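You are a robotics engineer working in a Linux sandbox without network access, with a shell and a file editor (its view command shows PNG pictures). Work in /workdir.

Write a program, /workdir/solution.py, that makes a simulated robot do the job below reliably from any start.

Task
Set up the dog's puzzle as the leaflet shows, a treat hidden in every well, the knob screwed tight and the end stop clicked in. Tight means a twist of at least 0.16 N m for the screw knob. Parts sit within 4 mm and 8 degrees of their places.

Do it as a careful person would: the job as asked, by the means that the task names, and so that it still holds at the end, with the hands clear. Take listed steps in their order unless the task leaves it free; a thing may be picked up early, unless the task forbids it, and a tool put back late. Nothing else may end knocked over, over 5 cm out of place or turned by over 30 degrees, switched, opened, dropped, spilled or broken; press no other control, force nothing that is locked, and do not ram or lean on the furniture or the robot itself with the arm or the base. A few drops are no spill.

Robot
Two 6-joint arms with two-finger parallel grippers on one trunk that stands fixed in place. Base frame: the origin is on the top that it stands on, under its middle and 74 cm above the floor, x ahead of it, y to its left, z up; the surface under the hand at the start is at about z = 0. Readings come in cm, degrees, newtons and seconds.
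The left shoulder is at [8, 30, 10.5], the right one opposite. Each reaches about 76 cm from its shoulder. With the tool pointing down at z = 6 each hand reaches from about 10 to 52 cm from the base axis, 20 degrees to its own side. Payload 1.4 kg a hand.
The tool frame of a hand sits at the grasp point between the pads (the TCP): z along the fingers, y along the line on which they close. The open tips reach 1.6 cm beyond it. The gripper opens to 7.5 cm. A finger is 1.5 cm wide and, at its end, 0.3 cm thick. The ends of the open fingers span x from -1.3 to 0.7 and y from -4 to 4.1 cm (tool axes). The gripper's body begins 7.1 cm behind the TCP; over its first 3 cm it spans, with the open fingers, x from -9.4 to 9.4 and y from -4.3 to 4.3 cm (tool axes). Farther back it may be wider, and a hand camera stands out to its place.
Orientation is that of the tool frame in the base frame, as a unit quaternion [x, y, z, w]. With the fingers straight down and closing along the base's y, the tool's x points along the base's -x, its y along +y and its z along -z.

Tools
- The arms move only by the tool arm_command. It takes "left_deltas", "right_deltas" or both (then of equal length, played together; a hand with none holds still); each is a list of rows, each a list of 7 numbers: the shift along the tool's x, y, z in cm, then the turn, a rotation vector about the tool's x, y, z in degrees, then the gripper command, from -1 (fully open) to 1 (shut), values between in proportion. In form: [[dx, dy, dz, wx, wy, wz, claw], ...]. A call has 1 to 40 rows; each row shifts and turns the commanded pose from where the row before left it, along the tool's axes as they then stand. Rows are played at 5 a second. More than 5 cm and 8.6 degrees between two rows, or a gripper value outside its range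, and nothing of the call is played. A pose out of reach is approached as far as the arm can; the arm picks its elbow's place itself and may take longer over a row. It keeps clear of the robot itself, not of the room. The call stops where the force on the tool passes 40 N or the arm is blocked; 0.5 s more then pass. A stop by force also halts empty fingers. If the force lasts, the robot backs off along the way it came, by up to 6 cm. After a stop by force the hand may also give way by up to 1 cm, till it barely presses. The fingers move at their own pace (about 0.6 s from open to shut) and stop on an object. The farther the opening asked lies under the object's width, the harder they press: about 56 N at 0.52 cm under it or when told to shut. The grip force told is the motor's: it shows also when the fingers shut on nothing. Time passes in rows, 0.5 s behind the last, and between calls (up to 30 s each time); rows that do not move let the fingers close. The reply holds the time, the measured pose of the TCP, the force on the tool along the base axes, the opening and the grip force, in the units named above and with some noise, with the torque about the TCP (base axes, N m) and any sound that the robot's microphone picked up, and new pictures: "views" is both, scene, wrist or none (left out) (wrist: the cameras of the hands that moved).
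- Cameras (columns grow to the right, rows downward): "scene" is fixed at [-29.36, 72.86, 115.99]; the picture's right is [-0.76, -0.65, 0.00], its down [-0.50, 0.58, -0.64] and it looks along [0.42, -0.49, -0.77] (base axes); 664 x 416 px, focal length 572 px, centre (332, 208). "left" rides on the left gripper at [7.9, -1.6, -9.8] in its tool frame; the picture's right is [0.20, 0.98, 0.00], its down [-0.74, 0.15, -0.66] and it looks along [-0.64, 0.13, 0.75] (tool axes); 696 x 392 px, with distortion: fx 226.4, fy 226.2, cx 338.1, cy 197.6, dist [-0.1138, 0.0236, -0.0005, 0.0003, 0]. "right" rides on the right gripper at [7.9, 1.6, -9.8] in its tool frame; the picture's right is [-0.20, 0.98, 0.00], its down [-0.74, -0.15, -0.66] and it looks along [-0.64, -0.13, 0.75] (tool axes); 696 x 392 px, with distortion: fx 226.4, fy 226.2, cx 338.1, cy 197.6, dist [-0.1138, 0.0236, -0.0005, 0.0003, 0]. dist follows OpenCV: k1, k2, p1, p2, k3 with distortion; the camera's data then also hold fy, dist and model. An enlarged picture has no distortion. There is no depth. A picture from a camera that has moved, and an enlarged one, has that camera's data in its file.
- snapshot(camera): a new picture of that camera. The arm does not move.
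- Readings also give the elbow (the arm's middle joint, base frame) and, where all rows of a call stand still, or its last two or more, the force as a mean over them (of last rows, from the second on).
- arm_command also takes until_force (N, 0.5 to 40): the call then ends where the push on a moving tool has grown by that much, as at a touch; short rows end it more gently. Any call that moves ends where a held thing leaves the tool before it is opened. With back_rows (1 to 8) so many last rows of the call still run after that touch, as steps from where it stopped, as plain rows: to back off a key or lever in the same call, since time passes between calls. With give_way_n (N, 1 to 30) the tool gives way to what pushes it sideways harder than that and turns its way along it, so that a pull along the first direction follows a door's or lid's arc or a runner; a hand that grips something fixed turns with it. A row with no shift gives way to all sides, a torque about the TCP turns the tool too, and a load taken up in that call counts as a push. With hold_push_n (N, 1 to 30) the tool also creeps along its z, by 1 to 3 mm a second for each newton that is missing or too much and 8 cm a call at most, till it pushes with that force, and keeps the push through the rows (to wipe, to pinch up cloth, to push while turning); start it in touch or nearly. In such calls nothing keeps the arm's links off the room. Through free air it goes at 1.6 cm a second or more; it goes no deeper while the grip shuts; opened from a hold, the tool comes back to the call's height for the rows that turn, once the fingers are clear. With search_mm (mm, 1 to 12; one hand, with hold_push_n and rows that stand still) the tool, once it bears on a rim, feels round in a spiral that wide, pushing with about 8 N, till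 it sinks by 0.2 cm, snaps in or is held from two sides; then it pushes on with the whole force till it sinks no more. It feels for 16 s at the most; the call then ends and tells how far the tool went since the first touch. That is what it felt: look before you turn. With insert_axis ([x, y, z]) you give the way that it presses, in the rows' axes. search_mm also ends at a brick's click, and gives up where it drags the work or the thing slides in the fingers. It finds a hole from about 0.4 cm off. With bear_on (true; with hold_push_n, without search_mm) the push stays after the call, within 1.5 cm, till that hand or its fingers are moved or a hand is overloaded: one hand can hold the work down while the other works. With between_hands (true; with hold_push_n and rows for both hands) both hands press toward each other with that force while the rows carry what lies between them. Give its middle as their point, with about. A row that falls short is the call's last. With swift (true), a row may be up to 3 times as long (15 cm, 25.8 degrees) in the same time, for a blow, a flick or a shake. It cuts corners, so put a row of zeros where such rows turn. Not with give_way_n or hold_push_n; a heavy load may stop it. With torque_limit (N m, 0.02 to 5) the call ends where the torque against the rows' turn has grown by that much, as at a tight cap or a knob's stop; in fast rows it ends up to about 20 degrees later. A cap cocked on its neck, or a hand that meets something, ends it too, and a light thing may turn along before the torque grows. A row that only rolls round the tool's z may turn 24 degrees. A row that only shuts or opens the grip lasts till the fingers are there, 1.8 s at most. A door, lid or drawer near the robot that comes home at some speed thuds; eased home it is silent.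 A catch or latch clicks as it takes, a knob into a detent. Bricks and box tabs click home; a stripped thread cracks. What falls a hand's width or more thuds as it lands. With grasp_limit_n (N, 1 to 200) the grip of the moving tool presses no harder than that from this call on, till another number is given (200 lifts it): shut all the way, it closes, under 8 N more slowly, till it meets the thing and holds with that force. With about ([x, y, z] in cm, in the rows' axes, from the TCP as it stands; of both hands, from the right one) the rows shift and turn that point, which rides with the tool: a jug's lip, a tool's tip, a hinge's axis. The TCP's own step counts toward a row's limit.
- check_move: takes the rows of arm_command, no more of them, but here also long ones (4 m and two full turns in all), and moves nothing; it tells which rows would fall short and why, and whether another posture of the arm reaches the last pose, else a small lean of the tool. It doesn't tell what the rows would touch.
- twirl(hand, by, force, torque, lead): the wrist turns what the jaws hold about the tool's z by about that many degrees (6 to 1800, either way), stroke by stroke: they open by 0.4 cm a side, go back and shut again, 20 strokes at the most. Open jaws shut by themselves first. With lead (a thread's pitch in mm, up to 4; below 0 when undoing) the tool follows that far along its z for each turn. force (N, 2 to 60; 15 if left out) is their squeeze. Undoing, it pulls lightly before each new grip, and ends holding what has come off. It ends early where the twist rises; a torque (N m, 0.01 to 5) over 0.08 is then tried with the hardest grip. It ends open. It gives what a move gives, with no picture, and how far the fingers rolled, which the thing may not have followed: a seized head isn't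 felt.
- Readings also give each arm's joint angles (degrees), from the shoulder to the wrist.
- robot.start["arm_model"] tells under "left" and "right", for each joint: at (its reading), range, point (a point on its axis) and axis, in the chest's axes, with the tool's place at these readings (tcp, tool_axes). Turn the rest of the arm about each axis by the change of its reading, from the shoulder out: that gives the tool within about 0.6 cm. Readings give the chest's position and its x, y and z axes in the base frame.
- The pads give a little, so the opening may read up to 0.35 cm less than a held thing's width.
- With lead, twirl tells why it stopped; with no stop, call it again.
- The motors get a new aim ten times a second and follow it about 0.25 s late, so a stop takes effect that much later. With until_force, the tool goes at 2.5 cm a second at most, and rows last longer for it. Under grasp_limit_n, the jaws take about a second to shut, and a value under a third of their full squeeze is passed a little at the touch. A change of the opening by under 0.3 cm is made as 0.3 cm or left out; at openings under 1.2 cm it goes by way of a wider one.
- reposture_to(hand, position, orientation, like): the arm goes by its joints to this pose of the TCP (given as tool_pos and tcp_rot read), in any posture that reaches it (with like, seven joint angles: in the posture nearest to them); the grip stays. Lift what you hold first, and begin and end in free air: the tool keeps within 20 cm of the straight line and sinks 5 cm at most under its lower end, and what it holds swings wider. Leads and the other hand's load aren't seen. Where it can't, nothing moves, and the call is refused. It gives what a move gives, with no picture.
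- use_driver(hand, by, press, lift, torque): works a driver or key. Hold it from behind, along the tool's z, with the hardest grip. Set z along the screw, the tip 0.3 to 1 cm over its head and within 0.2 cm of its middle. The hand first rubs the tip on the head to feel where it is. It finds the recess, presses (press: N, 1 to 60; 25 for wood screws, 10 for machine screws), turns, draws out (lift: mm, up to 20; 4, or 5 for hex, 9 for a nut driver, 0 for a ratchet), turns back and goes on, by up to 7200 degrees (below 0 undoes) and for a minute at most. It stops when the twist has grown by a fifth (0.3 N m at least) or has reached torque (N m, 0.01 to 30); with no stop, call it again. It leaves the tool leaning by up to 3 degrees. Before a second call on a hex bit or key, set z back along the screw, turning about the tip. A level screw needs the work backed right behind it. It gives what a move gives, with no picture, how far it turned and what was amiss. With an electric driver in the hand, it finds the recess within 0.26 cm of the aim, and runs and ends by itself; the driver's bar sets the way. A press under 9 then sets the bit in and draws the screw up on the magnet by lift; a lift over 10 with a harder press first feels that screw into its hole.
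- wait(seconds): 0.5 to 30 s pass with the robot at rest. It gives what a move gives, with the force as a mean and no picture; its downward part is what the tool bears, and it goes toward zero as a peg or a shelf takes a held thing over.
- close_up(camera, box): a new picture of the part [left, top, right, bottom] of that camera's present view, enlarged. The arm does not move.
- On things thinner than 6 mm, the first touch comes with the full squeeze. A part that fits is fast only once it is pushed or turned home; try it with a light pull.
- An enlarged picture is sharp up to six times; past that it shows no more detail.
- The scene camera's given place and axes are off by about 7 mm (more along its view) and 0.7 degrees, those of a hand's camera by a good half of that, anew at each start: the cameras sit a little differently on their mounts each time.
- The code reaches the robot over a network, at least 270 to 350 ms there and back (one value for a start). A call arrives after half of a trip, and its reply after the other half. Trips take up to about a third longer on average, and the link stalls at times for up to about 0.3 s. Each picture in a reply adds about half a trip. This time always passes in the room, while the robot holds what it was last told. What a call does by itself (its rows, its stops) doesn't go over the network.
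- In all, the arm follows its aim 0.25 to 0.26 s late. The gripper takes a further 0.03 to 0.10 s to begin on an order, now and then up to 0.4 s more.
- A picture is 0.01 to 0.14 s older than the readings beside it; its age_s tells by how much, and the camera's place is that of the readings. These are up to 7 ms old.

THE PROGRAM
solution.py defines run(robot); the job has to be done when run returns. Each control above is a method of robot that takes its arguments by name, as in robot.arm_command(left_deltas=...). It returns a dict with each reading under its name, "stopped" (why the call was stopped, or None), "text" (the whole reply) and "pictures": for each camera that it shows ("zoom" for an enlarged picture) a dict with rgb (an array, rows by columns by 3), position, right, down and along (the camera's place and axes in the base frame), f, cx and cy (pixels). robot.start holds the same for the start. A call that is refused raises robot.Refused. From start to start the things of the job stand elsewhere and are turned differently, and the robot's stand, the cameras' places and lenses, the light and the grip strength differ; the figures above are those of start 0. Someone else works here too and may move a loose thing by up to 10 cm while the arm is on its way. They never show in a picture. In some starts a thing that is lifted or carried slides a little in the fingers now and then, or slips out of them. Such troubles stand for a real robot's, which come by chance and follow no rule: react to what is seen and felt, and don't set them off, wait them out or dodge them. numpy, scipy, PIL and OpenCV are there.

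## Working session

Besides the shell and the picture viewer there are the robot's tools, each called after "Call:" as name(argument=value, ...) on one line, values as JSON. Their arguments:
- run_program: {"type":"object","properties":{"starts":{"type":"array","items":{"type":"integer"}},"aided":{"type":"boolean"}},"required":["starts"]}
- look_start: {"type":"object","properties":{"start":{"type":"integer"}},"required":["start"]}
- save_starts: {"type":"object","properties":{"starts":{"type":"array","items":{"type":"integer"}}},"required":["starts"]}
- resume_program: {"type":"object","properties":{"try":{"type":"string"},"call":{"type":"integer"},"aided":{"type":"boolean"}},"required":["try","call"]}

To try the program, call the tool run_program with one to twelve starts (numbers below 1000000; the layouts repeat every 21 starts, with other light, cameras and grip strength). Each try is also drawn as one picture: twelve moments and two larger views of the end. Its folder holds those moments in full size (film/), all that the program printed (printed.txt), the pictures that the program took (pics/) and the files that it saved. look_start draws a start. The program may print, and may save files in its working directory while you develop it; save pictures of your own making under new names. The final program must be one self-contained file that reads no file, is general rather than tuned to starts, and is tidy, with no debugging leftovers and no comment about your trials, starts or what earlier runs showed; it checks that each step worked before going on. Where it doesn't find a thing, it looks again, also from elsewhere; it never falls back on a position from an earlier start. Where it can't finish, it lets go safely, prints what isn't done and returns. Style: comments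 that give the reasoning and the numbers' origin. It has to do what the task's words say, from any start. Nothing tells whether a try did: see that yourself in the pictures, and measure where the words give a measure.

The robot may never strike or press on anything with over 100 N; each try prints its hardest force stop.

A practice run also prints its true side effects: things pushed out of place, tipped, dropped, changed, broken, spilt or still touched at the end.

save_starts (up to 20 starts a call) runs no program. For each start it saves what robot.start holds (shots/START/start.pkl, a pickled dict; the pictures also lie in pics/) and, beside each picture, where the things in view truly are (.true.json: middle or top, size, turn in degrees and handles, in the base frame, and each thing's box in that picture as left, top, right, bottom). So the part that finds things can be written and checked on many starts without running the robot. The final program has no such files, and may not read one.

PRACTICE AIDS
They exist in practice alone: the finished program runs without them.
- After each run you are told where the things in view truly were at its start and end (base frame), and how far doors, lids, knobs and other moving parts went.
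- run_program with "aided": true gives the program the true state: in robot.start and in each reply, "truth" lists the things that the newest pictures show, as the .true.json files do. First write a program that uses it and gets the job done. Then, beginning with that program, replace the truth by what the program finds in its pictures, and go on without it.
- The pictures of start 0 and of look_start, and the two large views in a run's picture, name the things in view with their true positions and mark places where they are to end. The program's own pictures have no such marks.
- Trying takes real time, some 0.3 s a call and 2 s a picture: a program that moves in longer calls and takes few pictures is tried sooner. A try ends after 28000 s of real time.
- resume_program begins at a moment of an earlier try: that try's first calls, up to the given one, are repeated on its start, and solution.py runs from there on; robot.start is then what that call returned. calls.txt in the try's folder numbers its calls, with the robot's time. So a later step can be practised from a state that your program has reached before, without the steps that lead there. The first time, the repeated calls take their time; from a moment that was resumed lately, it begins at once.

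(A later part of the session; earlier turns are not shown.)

```bash
cd /workdir && wc -l src/*.py && cat tools/build.sh && cat src/a_geom.py src/b_parts.py
```

```text
   117 src/a_geom.py
   162 src/b_parts.py
   430 src/c_vision.py
   360 src/d_arm.py
   324 src/e_world.py
   268 src/f_plan.py
   549 src/g_job.py
  2210 total
#!/bin/bash
# build.sh [experiment file]: concatenates the sources (and recorder + experiment) into solution.py
cd /workdir
if [ -z "$1" ]; then cat src/*.py > solution.py; else cat src/*.py exp/rec.py "$@" > solution.py; fi
python3 -m py_compile solution.py
import itertools
from dataclasses import dataclass, replace
from functools import cache, cached_property, partial

import cv2
import numpy as np
from scipy.spatial import ConvexHull
from scipy.spatial.transform import Rotation


# ---------------------------------------------------------------------------
# Geometry. Lengths are cm, angles degrees, poses 4 x 4 matrices.
# ---------------------------------------------------------------------------

def rx(a):
    c, s = np.cos(np.radians(a)), np.sin(np.radians(a))
    return np.array([[1, 0, 0], [0, c, -s], [0, s, c]])


def ry(a):
    c, s = np.cos(np.radians(a)), np.sin(np.radians(a))
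    return np.array([[c, 0, s], [0, 1, 0], [-s, 0, c]])


def rz(a):
    c, s = np.cos(np.radians(a)), np.sin(np.radians(a))
    return np.array([[c, -s, 0], [s, c, 0], [0, 0, 1]])


def pose(R=None, p=(0, 0, 0)):
    T = np.eye(4)
    T[:3, 3] = p
    if R is not None:
        T[:3, :3] = R
    return T


def shift(x=0.0, y=0.0, z=0.0):
    return pose(None, (x, y, z))


def inv(T):
    return pose(T[:3, :3].T, -T[:3, :3].T @ T[:3, 3])


def apply(T, points):
    return np.asarray(points, float) @ T[:3, :3].T + T[:3, 3]


def from_step(x):
    """The pose of a step [shift, rotation vector], as in a row of arm_command."""
    return pose(cv2.Rodrigues(np.radians(np.asarray(x[3:6], float)))[0], x[:3])


def to_step(T):
    return np.r_[T[:3, 3], Rotation.from_matrix(T[:3, :3]).as_rotvec(degrees=True)]


def adjoint(T):
    """Carries a small step made in the frame T into the frame that T is given in."""
    R, (x, y, z) = T[:3, :3], np.radians(T[:3, 3])
    return np.block([[R, np.array([[0, -z, y], [z, 0, -x], [-y, x, 0]]) @ R],
                     [np.zeros((3, 3)), R]])


def spread(*sigmas):
    return np.diag(np.square(np.array(sigmas, float)))


def norm(v):
    return np.linalg.norm(v, axis=-1)


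def unit(v):
    return v / np.maximum(norm(v), 1e-9)[..., None]


def wrap(angle, period=360.0):
    return (angle + period / 2) % period - period / 2


def bearing(v):
    return np.degrees(np.arctan2(v[1], v[0]))


def yaw_of(T):
    return bearing(T[:2, 0])


def lean_of(T):
    return np.degrees(np.arccos(np.clip(T[2, 2], -1, 1)))


def ring(radius, z, centre=(0, 0), n=48):
    a = np.arange(n) * 2 * np.pi / n
    return np.c_[centre[0] + radius * np.cos(a), centre[1] + radius * np.sin(a), np.full(n, z)]


def turned(*profile, centre=(0, 0), n=48):
    """The corners of a convex turned piece, from its (radius, height) pairs."""
    return np.vstack([ring(r, z, centre, n) for r, z in profile])


def block(xs, ys, zs):
    return np.array(list(itertools.product(xs, ys, zs)), float)


def inside(points, piece):
    """Which points lie within a convex piece."""
    planes = ConvexHull(piece).equations
    return (points @ planes[:, :3].T + planes[:, 3]).max(1) < 0


def between(a, b, step):
    """From a to b in even steps of at most `step` in any coordinate, without a itself."""
    n = int(np.abs(b - a).max() / step) + 1
    return [a + (b - a) * (k + 1) / n for k in range(n)]


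# ---------------------------------------------------------------------------
# The puzzle's measures, from fitting these shapes to close-ups (good to about 0.03 cm).
# The board's frame lies on the table under its middle, x toward the channel's open end;
# a part's frame lies under its foot.
# ---------------------------------------------------------------------------

TOP = 3.3
WELL_RADIUS, WELL_FLOOR = 2.09, 1.25
POST = np.array([-9.8, 0.0])
SHOULDER, POST_TIP, PITCH = 6.62, 7.9, 0.125
CHANNEL_Y, RAIL_TOP, LIP_TOP, CHANNEL_MOUTH = -4.7, 4.2, 4.6, 15.6
DISC_WELLS = [POST + 4.7 * rz(a)[:2, 0] for a in (90, 210, 330)]
RING_WELLS = {c: np.array([3.0 + 6.3 * i, 5.2]) for i, c in enumerate(('red', 'green', 'yellow'))}
SLIDE_WELLS = [np.array([4.0, CHANNEL_Y]), np.array([9.45, CHANNEL_Y])]
WELLS = DISC_WELLS + SLIDE_WELLS + list(RING_WELLS.values())
STOP_HOLE = np.array([14.25, CHANNEL_Y])
SMALL_HOLE = 5.5 * rz(30)[:2, 0]
PEG_HOLE = POST + SMALL_HOLE

SLAB = block((-19, 19), (-10, 10), (0, TOP))
FITTINGS = [block((0.4, 1.27), CHANNEL_Y + np.array([-3.4, 3.4]), (TOP, LIP_TOP)),
            turned((0.6, TOP), (0.6, SHOULDER), centre=POST, n=12),
            turned((0.4, SHOULDER), (0.4, POST_TIP), centre=POST, n=12)]
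for side in (-1, 1):
    FITTINGS += [block((1.27, 19), CHANNEL_Y + side * np.array([2.58, 3.4]), (TOP, RAIL_TOP)),
                 block((1.27, 12.2), CHANNEL_Y + side * np.array([1.97, 3.4]), (RAIL_TOP, LIP_TOP))]

RACK_TOP, TRAY_FLOOR, TRAY_RIM = 2.0, 0.4, 0.9


def rod(radius, foot, top, bevel=0.0, centre=(0, 0), n=48):
    """A cylinder whose upper edge is rounded by `bevel`."""
    edge = [(radius - bevel * (1 - np.cos(a)), top - bevel * (1 - np.sin(a)))
            for a in np.linspace(0, np.pi / 2, 4 if bevel else 1)]
    return turned((radius, foot), *edge, centre=centre, n=n)


@dataclass(eq=False)
class Part:
    """A kind of loose part."""

    name: str
    colour: str
    pieces: list          # convex pieces, each as its corners
    width: float          # between the pads
    tips: float           # how far above its foot the fingertips hold it
    squeeze: float        # N
    period: float = 0     # it looks the same after this turn; 0 if it is round
    flats: float = 0      # it can be gripped at every such turn; 0 if at any
    face: float = 0       # the height of its widest flat face, if that shows a sharp edge
    holes: tuple = ()     # radius, height and centre of each hole's upper rim
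    perch: tuple = ()     # the colour of what it may lie on other than the table, and its foot's height there
    tumbles: tuple = ()   # the turns about x at which it can lie after a fall
    rights: float = 0     # let go at this tilt, it falls back on its foot: half of what would tip it
    holds: tuple = ()     # the height and the width of each place where it can be gripped along x

    def __post_init__(self):
        self.corners = np.vstack(self.pieces)
        self.height = self.corners[:, 2].max()
        self.radius = norm(self.corners[:, :2]).max()

    def resting(self, R):
        """Its pose when it is turned by R and touches the plane z = 0."""
        return pose(R, [0, 0, -(self.corners @ R[2]).min()])


# The treat is a biscuit, so it is held with less than the 7 N that dent soft food.
TREAT = Part('treat', 'treat',
             [rod(0.51, 0, 1.35, centre=(x, y), n=20) for x in (-1.185, 1.185) for y in (-0.42, 0.42)]
             + [block((-1.185, 1.185), (-0.55, 0.55), (0, 1.35))],
             width=1.8, tips=0.6, squeeze=4, period=180, flats=180, face=1.35, perch=('white', TRAY_FLOOR),
             tumbles=(90,), rights=27, holds=((0.7, 3.4),))
STOPPERS = {c: Part(c + ' stopper', c,
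                    [rod(1.95, 0, 0.6), rod(2.55, 0.62, 1.13), turned((2.3, 1.22), (0.9, 1.73)),
                     rod(0.9, 1.7, 2.73), rod(1.195, 2.73, 3.89, 0.2)],
                    width=2.4, tips=2.3, squeeze=35, face=1.13,
                    tumbles=(117,), rights=37, holds=((3.2, 2.4), (0.9, 5.1))) for c in RING_WELLS}
SLIDES = {c: Part(c + ' slide', c,
                  [block((-2.67, 2.67), (-2.47, 2.47), (0.02, 0.79)), rod(0.89, 0.79, 3.2, 0.2)],
                  width=1.8, tips=1.3, squeeze=35, period=180, face=0.79,
                  tumbles=(125,), rights=45, holds=((0.4, 5.2),)) for c in ('blue', 'orange')}
END_STOP = Part('end stop', 'white', [rod(0.7, 0, 1.05), rod(2.0, 1.05, 1.93), rod(0.9, 1.93, 3.95, 0.2)],
                width=1.8, tips=2.2, squeeze=45, face=1.93, perch=('wood', RACK_TOP - 1.05),
                tumbles=(39, 120), rights=8, holds=((3.0, 1.8), (1.5, 4.0)))
SPACER = Part('spacer ring', 'white', [rod(1.6, 0, 0.5)], width=3.2, tips=0.08, squeeze=25, face=0.5,
              holes=((0.65, 0.5, (0, 0)),), perch=('wood', RACK_TOP))
DISC = Part('disc', 'teal', [rod(7.58, 0, 1.0, n=96), rod(1.5, 1.0, 2.8)], width=3.0, tips=1.25, squeeze=35,
            period=360, face=1.0, holes=((1.9, 1.0, (0, -4.7)), (0.59, 1.0, SMALL_HOLE), (0.65, 2.8, (0, 0))))
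KNOB = Part('screw knob', 'black',
            [np.vstack([turned((1.6, 0), (1.6, 1.73), n=10), turned((0.9, 1.92), (0.1, 2.0), n=10)])],
            width=3.05, tips=0.35, squeeze=20, period=36, flats=36,
            tumbles=(90,), rights=29, holds=((1.0, 3.1),))
PEG = Part('locking peg', 'purple',
           [rod(0.485, 0, 2.52), np.vstack([ring(0.75, 2.52), rod(0.895, 2.66, 4.6, 0.15)])],
           width=1.8, tips=2.9, squeeze=35, tumbles=(90,), rights=3, holds=((3.6, 1.8),))
PARTS = [TREAT, *STOPPERS.values(), *SLIDES.values(), END_STOP, SPACER, DISC, KNOB, PEG]


@dataclass(eq=False)
class Goal:
    """Where a part belongs, in the board's frame."""

    part: Part
    spot: np.ndarray
    foot: float
    rims: tuple           # heights at which its foot can catch on the way down
    name: str = ''
    press: float = 0.3    # how far past its seat it is led; the arm gives about 1 cm to 8 N

    def __post_init__(self):
        self.name = self.name or self.part.name
        self.pose = shift(*self.spot, self.foot)
        self.hover = max(self.rims[0] + 1.5, LIP_TOP + 0.8)
        # A slide is let into the channel's open end; all else goes straight down.
        self.entry = shift(CHANNEL_MOUTH, CHANNEL_Y, TOP) if self.part in SLIDES.values() else self.pose


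# In the leaflet's order. It shows the treats lying along the board.
# Deep in a well the fingers would meet its rim, so a treat drops the last 0.45 cm.
# The stoppers sit snug in their wells.
GOALS = [Goal(TREAT, well, WELL_FLOOR, (TOP,), f'treat in well {k + 1}', -0.45) for k, well in enumerate(WELLS)]
GOALS += [Goal(STOPPERS[colour], well, TOP - 0.6, (TOP,), press=2.0) for colour, well in RING_WELLS.items()]
GOALS += [Goal(part, well, TOP, (RAIL_TOP,)) for part, well in zip(SLIDES.values(), SLIDE_WELLS)]
GOALS += [Goal(END_STOP, STOP_HOLE, TOP - 1.05, (TOP,)),
          Goal(SPACER, POST, TOP, (POST_TIP, SHOULDER)),
          Goal(DISC, POST, TOP + 0.5, (POST_TIP, SHOULDER)),
          Goal(KNOB, POST, SHOULDER, (POST_TIP,)),
          Goal(PEG, PEG_HOLE, TOP - 1.0, (TOP + 1.5, TOP), press=0.8)]


# ---------------------------------------------------------------------------
# The hand's measures in the tool frame, likewise from pictures.
# ---------------------------------------------------------------------------

TIP, FINGER_FRONT = 1.6, 0.7
# A finger is a wedge. Its sections: z, x of the back edge, and thickness at the front.
FINGER = [(TIP, -0.39, 0.28), (0.6, -1.3, 0.456), (-1.13, -2.88, 0.75), (-5.25, -5.4, 2.45), (-6.1, -5.4, 2.45)]


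def fingers(gap):
    pieces = []
    for side in (-1, 1):
        cuts = [np.array([[back, 0, z], [back, 0.65 * thick, z], [FINGER_FRONT, 0, z], [FINGER_FRONT, thick, z]])
                for z, back, thick in FINGER]
        pieces += [(np.vstack(pair) + [0, gap / 2, 0]) * [1, side, 1] for pair in zip(cuts, cuts[1:])]
    return pieces


def hand_body(gap):
    """The gripper's plate and motor, and the carriages that the fingers ride on."""
    return [block((-9.4, 0.9), (-4.8, 4.8), (-9, -6.9)), turned((3, -9), (3, -16), centre=(-4.4, 0), n=12),
            *(block((-9.6, 0.9), (side * gap / 2, side * (gap / 2 + 2.7)), (-8, -5.9)) for side in (-1, 1))]


# The mast between the arms: a round foot, a joint, and a pole that leans back by 20 degrees.
MAST = [rod(5.4, 0, 4), rod(4.2, 4, 10.5)]
MAST += [np.vstack([ring(2.6, z + 5, (0.5 - 0.33 * (z - 11), 0)), ring(2.6, z + 5, (-15, 0))])
         for z in range(10, 45, 5)]
# The plates under the mast and the arms, each as its middle and half its size.
PLATES = [((0, 0), (5.4, 5.4)), ((4.8, 30), (3.6, 10)), ((4.8, -30), (3.6, 10))]
```

```bash
cd /workdir && cat src/d_arm.py
```

```text
# ---------------------------------------------------------------------------
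# The arms: their kinematics, where they truly are, and how to move them.
# ---------------------------------------------------------------------------

class Linkage:
    """Closed-form kinematics from robot.start['arm_model']. The joints are, alike for both arms:
    swing about z, shoulder, elbow and wrist pitch, wrist yaw, and roll."""

    def __init__(self, start, name):
        model = start['arm_model'][name]
        self.sign = -1 if name == 'left' else 1
        points = np.array(model['point']) + start['chest position']
        q = self.from_readings(model['at'])
        self.base = np.r_[points[0, :2], points[1, 2]]
        local = (points - self.base) @ rz(q[0])
        self.stem = local[1, 0]
        self.upper, self.fore = norm(local[3] - local[1]), norm(local[4] - local[3])
        self.bend = bearing((local[4] - local[3])[::-2]) - q[1] - q[2]
        self.wrist = (local[5] - local[4]) @ ry(q[1:4].sum())[:, 2]
        self.tip = np.zeros(3)
        self.tip = apply(inv(self.tool(q)), np.array(model['tcp']) + start['chest position'])
        ends = np.array([self.from_readings(end) for end in np.array(model['range']).T])
        self.low, self.high = ends.min(0), ends.max(0)

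    def from_readings(self, j):
        return np.array([self.sign * j[0], j[1], j[3], j[4], self.sign * (j[5] - 90), self.sign * j[6]])

    def chain(self, q):
        """The joints' places and axes, and the tool's pose."""
        R = rz(q[0])
        shoulder = self.base + R[:, 0] * self.stem
        elbow = shoulder + R @ ry(q[1])[:, 2] * self.upper
        wrist = elbow + R @ ry(q[1] + q[2] + self.bend)[:, 2] * self.fore
        pitched = R @ ry(q[1] + q[2] + q[3])
        hub = wrist + pitched[:, 2] * self.wrist
        hand = pitched @ rx(q[4]) @ rz(q[5])
        return (np.array([self.base, shoulder, elbow, wrist, hub, hub]),
                np.array([R[:, 2], R[:, 1], R[:, 1], R[:, 1], pitched[:, 0], hand[:, 2]]),
                pose(hand, hub + hand @ self.tip))

    def tool(self, q):
        return self.chain(q)[2]

    def joints(self, T):
        """The elbow-up posture for a tool pose, whatever the joints' limits; None if too far."""
        hub = T[:3, 3] - T[:3, :3] @ self.tip - self.base
        swing = bearing(hub)
        R = rz(swing).T @ T[:3, :3]
        pitch = np.degrees(np.arctan2(R[0, 2], R[2, 2])) % 360
        v = rz(swing).T @ hub - ry(pitch)[:, 2] * self.wrist - [self.stem, 0, 0]
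        c = (v @ v - self.upper ** 2 - self.fore ** 2) / (2 * self.upper * self.fore)
        if abs(c) > 1:
            return None
        fold = np.arccos(c)
        shoulder = bearing(v[::-2]) - bearing([self.upper + self.fore * c, self.fore * np.sin(fold)])
        elbow = np.degrees(fold) - self.bend
        return np.array([swing, shoulder, elbow, pitch - shoulder - elbow,
                         np.degrees(np.arcsin(-R[1, 2])), bearing(R[1, 1::-1])])

    def weight_torques(self, q):
        """N m about each joint, from rough masses (kg) of the links and the hand."""
        places, axes, T = self.chain(q)
        centres = np.array([places[1:3].mean(0), places[2:4].mean(0), places[3:5].mean(0),
                            apply(T, [-3.5, 0, -10])])
        masses = np.array([1.5, 1.0, 0.5, 1.0]) * (np.arange(4) >= np.array([0, 0, 1, 2, 3, 3])[:, None])
        lever = masses @ centres - masses.sum(1)[:, None] * places
        return 0.098 * (lever[:, 0] * axes[:, 1] - lever[:, 1] * axes[:, 0])


class Calibration:
    """A Kalman filter over the board's place and each arm's reading errors.

    An arm's true pose is its read one with: an offset at each joint, flex under the arm's weight,
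    backlash against the last motion, a base that stands a little off, and a local rest that fades
    as the arm moves on. The camera's mount error comes on top. Every view of the board measures
    their sum, and every view of the fingers the mount."""

    OFFSET, FLEX, LASH, BASE, LOCAL, MOUNT = (slice(6 * i, 6 * i + 6) for i in range(6))
    MEAN = np.array([[0, .4, 0, 0, 0, 0], [0, .04, .07, .5, .6, .6], [-.15, -.04, 0, -.02, -.02, -.05],
                     [0] * 6, [0] * 6, [0] * 6]).ravel()
    SIGMA = np.array([[.6, .7, .7, 2, 2, 2], [1e-3, .03, .05, .3, .5, .6], [.04] * 6,
                      [.7, .7, .4, .6, .9, .3], [.03, .03, .03, .07, .07, .07], [.35] * 3 + [.4] * 3]).ravel()

    def __init__(self):
        self.x = np.r_[np.zeros(3), self.MEAN, self.MEAN]
        self.P = spread(1, 1, 1, *self.SIGMA, *self.SIGMA)

    @staticmethod
    def span(arm):
        first = 3 if arm.name == 'left' else 39
        return slice(first, first + 36)

    @property
    def board(self):
        return pose(rz(self.x[2]), [*self.x[:2], 0])

    def reset_board(self, x, y, yaw, sigma):
        self.x[:3] = x, y, yaw
        self.P[:3] = self.P[:, :3] = 0
        self.P[:3, :3] = spread(sigma, sigma, 1.5 * sigma)

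    def fade(self, arm, travel):
        k = np.arange(len(self.x))[self.span(arm)][self.LOCAL]
        keep = np.exp(-travel / 25)
        self.x[k] *= keep
        self.P[k] *= keep
        self.P[:, k] *= keep
        self.P[k, k] += (1 - keep ** 2) * self.SIGMA[self.LOCAL] ** 2

    def chain(self, arm, q, sense):
        x, link = self.x[self.span(arm)], arm.link
        places, axes, T = link.chain(q + x[self.OFFSET] + x[self.FLEX] * link.weight_torques(q)
                                     + x[self.LASH] * sense)
        stand = shift(*link.base) @ from_step(x[self.BASE]) @ shift(*-link.base)
        return apply(stand, places), axes @ stand[:3, :3].T, stand @ T @ from_step(x[self.LOCAL])

    def mount(self, arm):
        return arm.mount @ from_step(self.x[self.span(arm)][self.MOUNT])

    def camera(self, arm, q, sense):
        """The camera's true pose, and its step (in its own frame) for a step of each unknown."""
        places, axes, T = self.chain(arm, q, sense)
        C = T @ self.mount(arm)
        back = adjoint(inv(C))
        turns = back @ np.r_[np.radians(np.cross(places, axes)).T, axes.T]
        H = np.zeros((6, len(self.x)))
        H[:, self.span(arm)] = np.c_[turns, turns * arm.link.weight_torques(q), turns * sense,
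                                     back @ adjoint(shift(*arm.link.base)), back @ adjoint(T), np.eye(6)]
        return C, H

    def board_seen(self, arm, q, sense):
        """The board's pose in the camera's frame, and its steps likewise."""
        C, H = self.camera(arm, q, sense)
        H = -adjoint(inv(self.board) @ C) @ H
        H[:2, :2], H[5, 2] = rz(-self.x[2])[:2, :2], 1
        return inv(C) @ self.board, H

    def fingers_seen(self, arm):
        """The tool's pose in the camera's frame, and its steps likewise."""
        H = np.zeros((6, len(self.x)))
        H[:, self.span(arm)][:, self.MOUNT] = -adjoint(self.mount(arm))
        return inv(self.mount(arm)), H

    def surprise(self, predict, fit):
        """The squared Mahalanobis distance of a fit from what was expected."""
        T, H = predict()
        miss = to_step(inv(T) @ fit.T)
        return miss @ np.linalg.solve(np.eye(6) + fit.information @ H @ self.P @ H.T, fit.information @ miss)

    def update(self, predict, fit):
        """Take in a fit of what `predict` gives; iterated, as the first errors are degrees."""
        x0 = self.x.copy()
        for _ in range(3):
            T, H = predict()
            gain = self.P @ H.T @ np.linalg.solve(np.eye(6) + fit.information @ H @ self.P @ H.T,
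                                                  fit.information)
            self.x = x0 + gain @ (to_step(inv(T) @ fit.T) + H @ (self.x - x0))
        self.P = self.P - gain @ H @ self.P
        self.P = (self.P + self.P.T) / 2


def upright(position, yaw, lean=0.0, toward=None):
    """A tool pose with the fingers down and the camera looking toward the bearing `yaw`;
    `lean` tips the fingers toward the bearing `toward`."""
    toward = yaw if toward is None else toward
    return pose(rz(toward) @ ry(-lean) @ rz(yaw - toward) @ ry(180), position)


class Arm:
    """One arm. `q` is its posture as read and `aim` the posture that it is commanded to."""

    OPEN = 7.5
    # Friction leaves each joint short of its command by about this much (degrees).
    FRICTION = np.array([0.12, 0.48, 0.42, 0.32, 0.26, 0.24])

    def __init__(self, robot, name, calibration):
        self.robot, self.name, self.calibration = robot, name, calibration
        self.link = Linkage(robot.start, name)
        self.q = self.link.joints(self.read_pose(robot.start))
        self.aim, self.doubt = self.q.copy(), 0.5
        self.sense = np.zeros(6)
        self.claw, self.gap = -1.0, self.OPEN
        self.held, self.heard = None, ''
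        self.reply = robot.start
        self.lens = View(robot.start['pictures'][name])
        self.lens.white = self.lens.table_colour()
        self.mounts = []
        self.take(robot.start)

    def read_pose(self, reply):
        return pose(Rotation.from_quat(reply[self.name + '_tcp_rot']).as_matrix(), reply[self.name + '_tool_pos'])

    def take(self, reply):
        """Note a reply's readings."""
        read = self.read_pose(reply)
        q = self.link.joints(read)
        if q is None:
            q = self.link.from_readings(reply[self.name + '_joint angles'])
        moved = q - self.q
        # The gears' play is taken up within about 0.3 degrees.
        self.sense = np.clip(self.sense + np.sign(moved) * np.maximum(np.abs(moved) - 0.05, 0) / 0.15, -1, 1)
        self.calibration.fade(self, np.abs(moved).max())
        self.q, self.reply, self.gap = q, reply, reply[self.name + '_finger_gap']
        self.heard += str(reply.get('heard') or '')
        if self.name in (reply.get('pictures') or {}) and len(self.mounts) < 12:
            self.mounts.append(inv(read) @ View(reply['pictures'][self.name]).told)
            self.mount = self.mounts[0] @ from_step(np.mean([to_step(inv(self.mounts[0]) @ M)
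                                                             for M in self.mounts], 0))
        return moved

    def tool(self, q=None):
        """Where the tool truly is, now or at the readings q."""
        return self.calibration.chain(self, self.q if q is None else q, self.sense)[2]

    def solve(self, T, margin=2.0):
        """The readings at which the tool truly has the pose T; None beyond the joints' limits."""
        want = q = self.link.joints(T)
        for _ in range(2):
            if q is None or (q < self.link.low - 6).any() or (q > self.link.high + 6).any():
                return None
            got = self.link.joints(self.tool(q))
            q = None if got is None else q + want - got
        if q is None or (q < self.link.low + margin).any() or (q > self.link.high - margin).any():
            return None
        return q

    def command(self, rows, **options):
        reply = self.robot.arm_command(**{self.name + '_deltas': rows}, **options)
        return reply, self.take(reply)

    def still(self, count=1):
        return [[0.0] * 6 + [self.claw]] * count

    def lose_aim(self):
        """After a stop the robot takes the measured pose for its command."""
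        self.aim, self.doubt = self.q.copy(), 1.0

    def follow(self, postures, rest=1, free=True, **options):
        """One row for each posture. Each joint is led by its friction, so that it arrives.
        Returns why the arm stopped, or None."""
        rows, aim, last = [], self.aim, self.q
        for q in postures:
            step = q - last
            led = q + self.FRICTION * np.sign(step)
            # A joint that need not move keeps its command, short of what would drag it off.
            kept = np.clip(aim + step, q - 1.3 * self.FRICTION, q + 1.3 * self.FRICTION)
            led = np.where(np.abs(step) > 0.04, led, kept)
            led = np.clip(led, self.link.low + 0.3, self.link.high - 0.3)
            delta = to_step(inv(self.link.tool(aim)) @ self.link.tool(led))
            parts = int(max(norm(delta[:3]) / 4.7, norm(delta[3:]) / 8.2)) + 1
            for k in range(parts):
                a, b = (self.link.tool(aim + (led - aim) * j / parts) for j in (k, k + 1))
                rows.append([*map(float, to_step(inv(a) @ b)), self.claw])
            aim, last = led, q
        rows += self.still(rest)
        views = options.pop('views', None)
        before = self.q
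        for first in range(0, len(rows), 40):
            extra = {'views': views} if views and first + 40 >= len(rows) else {}
            reply, _ = self.command(rows[first:first + 40], **options, **extra)
            if reply['stopped']:
                self.lose_aim()
                return reply['stopped']
        self.aim = aim
        if len(postures) > 1:
            ending = postures[-1] - postures[max(len(postures) - 3, 0)]
            self.sense = np.where(np.abs(ending) > 0.5, np.sign(ending), self.sense)
        if free:
            # Where a joint was driven, it rests one friction short of the true command.
            driven = np.abs(aim - last) > 0.9 * self.FRICTION
            driven &= np.abs(last - before) > 0.04
            self.aim = aim + driven * self.doubt * (self.q - last)
            self.doubt = max(0.6 * self.doubt, 0.6)
        return None

    def line(self, T, step=2.0):
        """Postures along the straight way to the true pose T; None if it leaves the arm's reach."""
        start = self.tool()
        delta = to_step(inv(start) @ T)
        n = int(max(norm(delta[:3]) / step, norm(delta[3:]) / 5)) + 1
        postures = [self.solve(start @ from_step(delta * (k + 1) / n), 0.8) for k in range(n)]
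        return None if any(q is None for q in postures) else postures

    def grip(self, gap, force=None):
        self.claw = self.claw_for(gap)
        for _ in range(3):
            if not self.command(self.still(2), **({'grasp_limit_n': force} if force else {}))[0]['stopped']:
                break
            self.lose_aim()   # a stop halts the fingers too

    def claw_for(self, gap):
        return float(np.clip(1 - 2 * gap / self.OPEN, -1, 1))

    def view(self, picture=None):
        """A picture of the hand's camera; a new one if none is given."""
        picture = picture or self.robot.snapshot(camera=self.name)['pictures'][self.name]
        view = View(picture, self.lens.white)
        view.arm, view.sense, view.gap = self, self.sense, self.gap
        view.q = self.link.joints(view.told @ inv(self.mount))
        return self.locate(view)

    def locate(self, view):
        """Give a view the camera's true pose, as well as it is known by now."""
        view.mount = self.calibration.mount(self)
        view.pose = self.calibration.camera(self, view.q, view.sense)[0]
        view.blocked = [apply(inv(view.mount), piece) for piece in fingers(view.gap) + hand_body(view.gap)]
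        return view

    def close_up(self, points, pad=12):
        """An enlarged picture of these points; past six times it would show no more."""
        uv = self.lens.pixels(apply(inv(self.tool() @ self.calibration.mount(self)), points))
        size = self.lens.size
        half = size / 2 * np.clip(((np.ptp(uv, axis=0) + 2 * pad) / size).max(), 1 / 6, 0.9)
        middle = np.clip((uv.min(0) + uv.max(0)) / 2, half, size - 1 - half)
        box = [int(round(v)) for v in (*middle - half, *middle + half)]
        return self.view(self.robot.close_up(camera=self.name, box=box)['pictures']['zoom'])

    def find_fingers(self, view):
        """Learn how the camera sits on its mount from the outline of the fingers."""
        def edges_of(T):
            edges = outline(fingers(view.gap), T, 'dark', 0.1)
            return edges[edges.point[:, 2] > -4]

        T, H = self.calibration.fingers_seen(self)
        prior = H @ self.calibration.P @ H.T + spread(*[0.03] * 6)
        fit = fit_pose(view, edges_of, T, prior, coarse_pose(view, edges_of, T, prior))
        if fit.share > 0.6:
            # The wedge is only modelled to about 0.03 cm and 0.4 degrees.
            doubt = spread(0.03, 0.02, 0.03, 0.4, 0.4, 0.4)
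            fit.information = np.linalg.solve(np.eye(6) + fit.information @ doubt, fit.information)
            self.calibration.update(lambda: self.calibration.fingers_seen(self), fit)
        return fit.share > 0.6

    def skin(self, q, gap):
        """Points on the fingers, on the rest of the hand, and on the wrist and forearm."""
        places, axes, T = self.calibration.chain(self, q, self.sense)
        tips, body = hand_skin(round(gap, 1), round(self.mount[1, 3], 1))
        # The wrist's yaw motor sticks out 10.5 cm ahead; it and the forearm are 7 cm thick.
        spine = np.array(between(places[4] + 9 * axes[4], places[4], 2) + between(places[3], places[2], 3))
        links = (spine[:, None] + 3.5 * np.array([axes[3], -axes[3], [0, 0, -1]])).reshape(-1, 3)
        nose = places[4] + 10.5 * axes[4] + 3.5 * np.array([axes[3], -axes[3], T[:3, 2]])
        return apply(T, tips), apply(T, body), np.vstack([links, nose])


@cache
def hand_skin(gap, camera_y):
    def lines(corners, step):
        return [p for a, b in itertools.combinations(corners, 2) for p in [a] + between(a, b, step)]

    def thinned(points, step):
        points = np.array(points)
        return points[np.unique(np.round(points / step), axis=0, return_index=True)[1]]

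    tips = [p for piece in fingers(gap) for p in lines(piece, 0.4)]
    # The camera is a 2.4 cm cube on a stalk that comes from the wrist.
    camera = np.array([8.6, camera_y, -10.7])
    body = [p for piece in hand_body(gap) for p in lines(piece, 1.0)]
    body += lines(camera + block(*[(-1.5, 1.5)] * 3), 1.0) + between(camera, np.array([-1.0, 0, -15]), 1.0)
    return np.vstack([thinned(tips, 0.5), *fingers(gap)]), thinned(body, 1.4)
```

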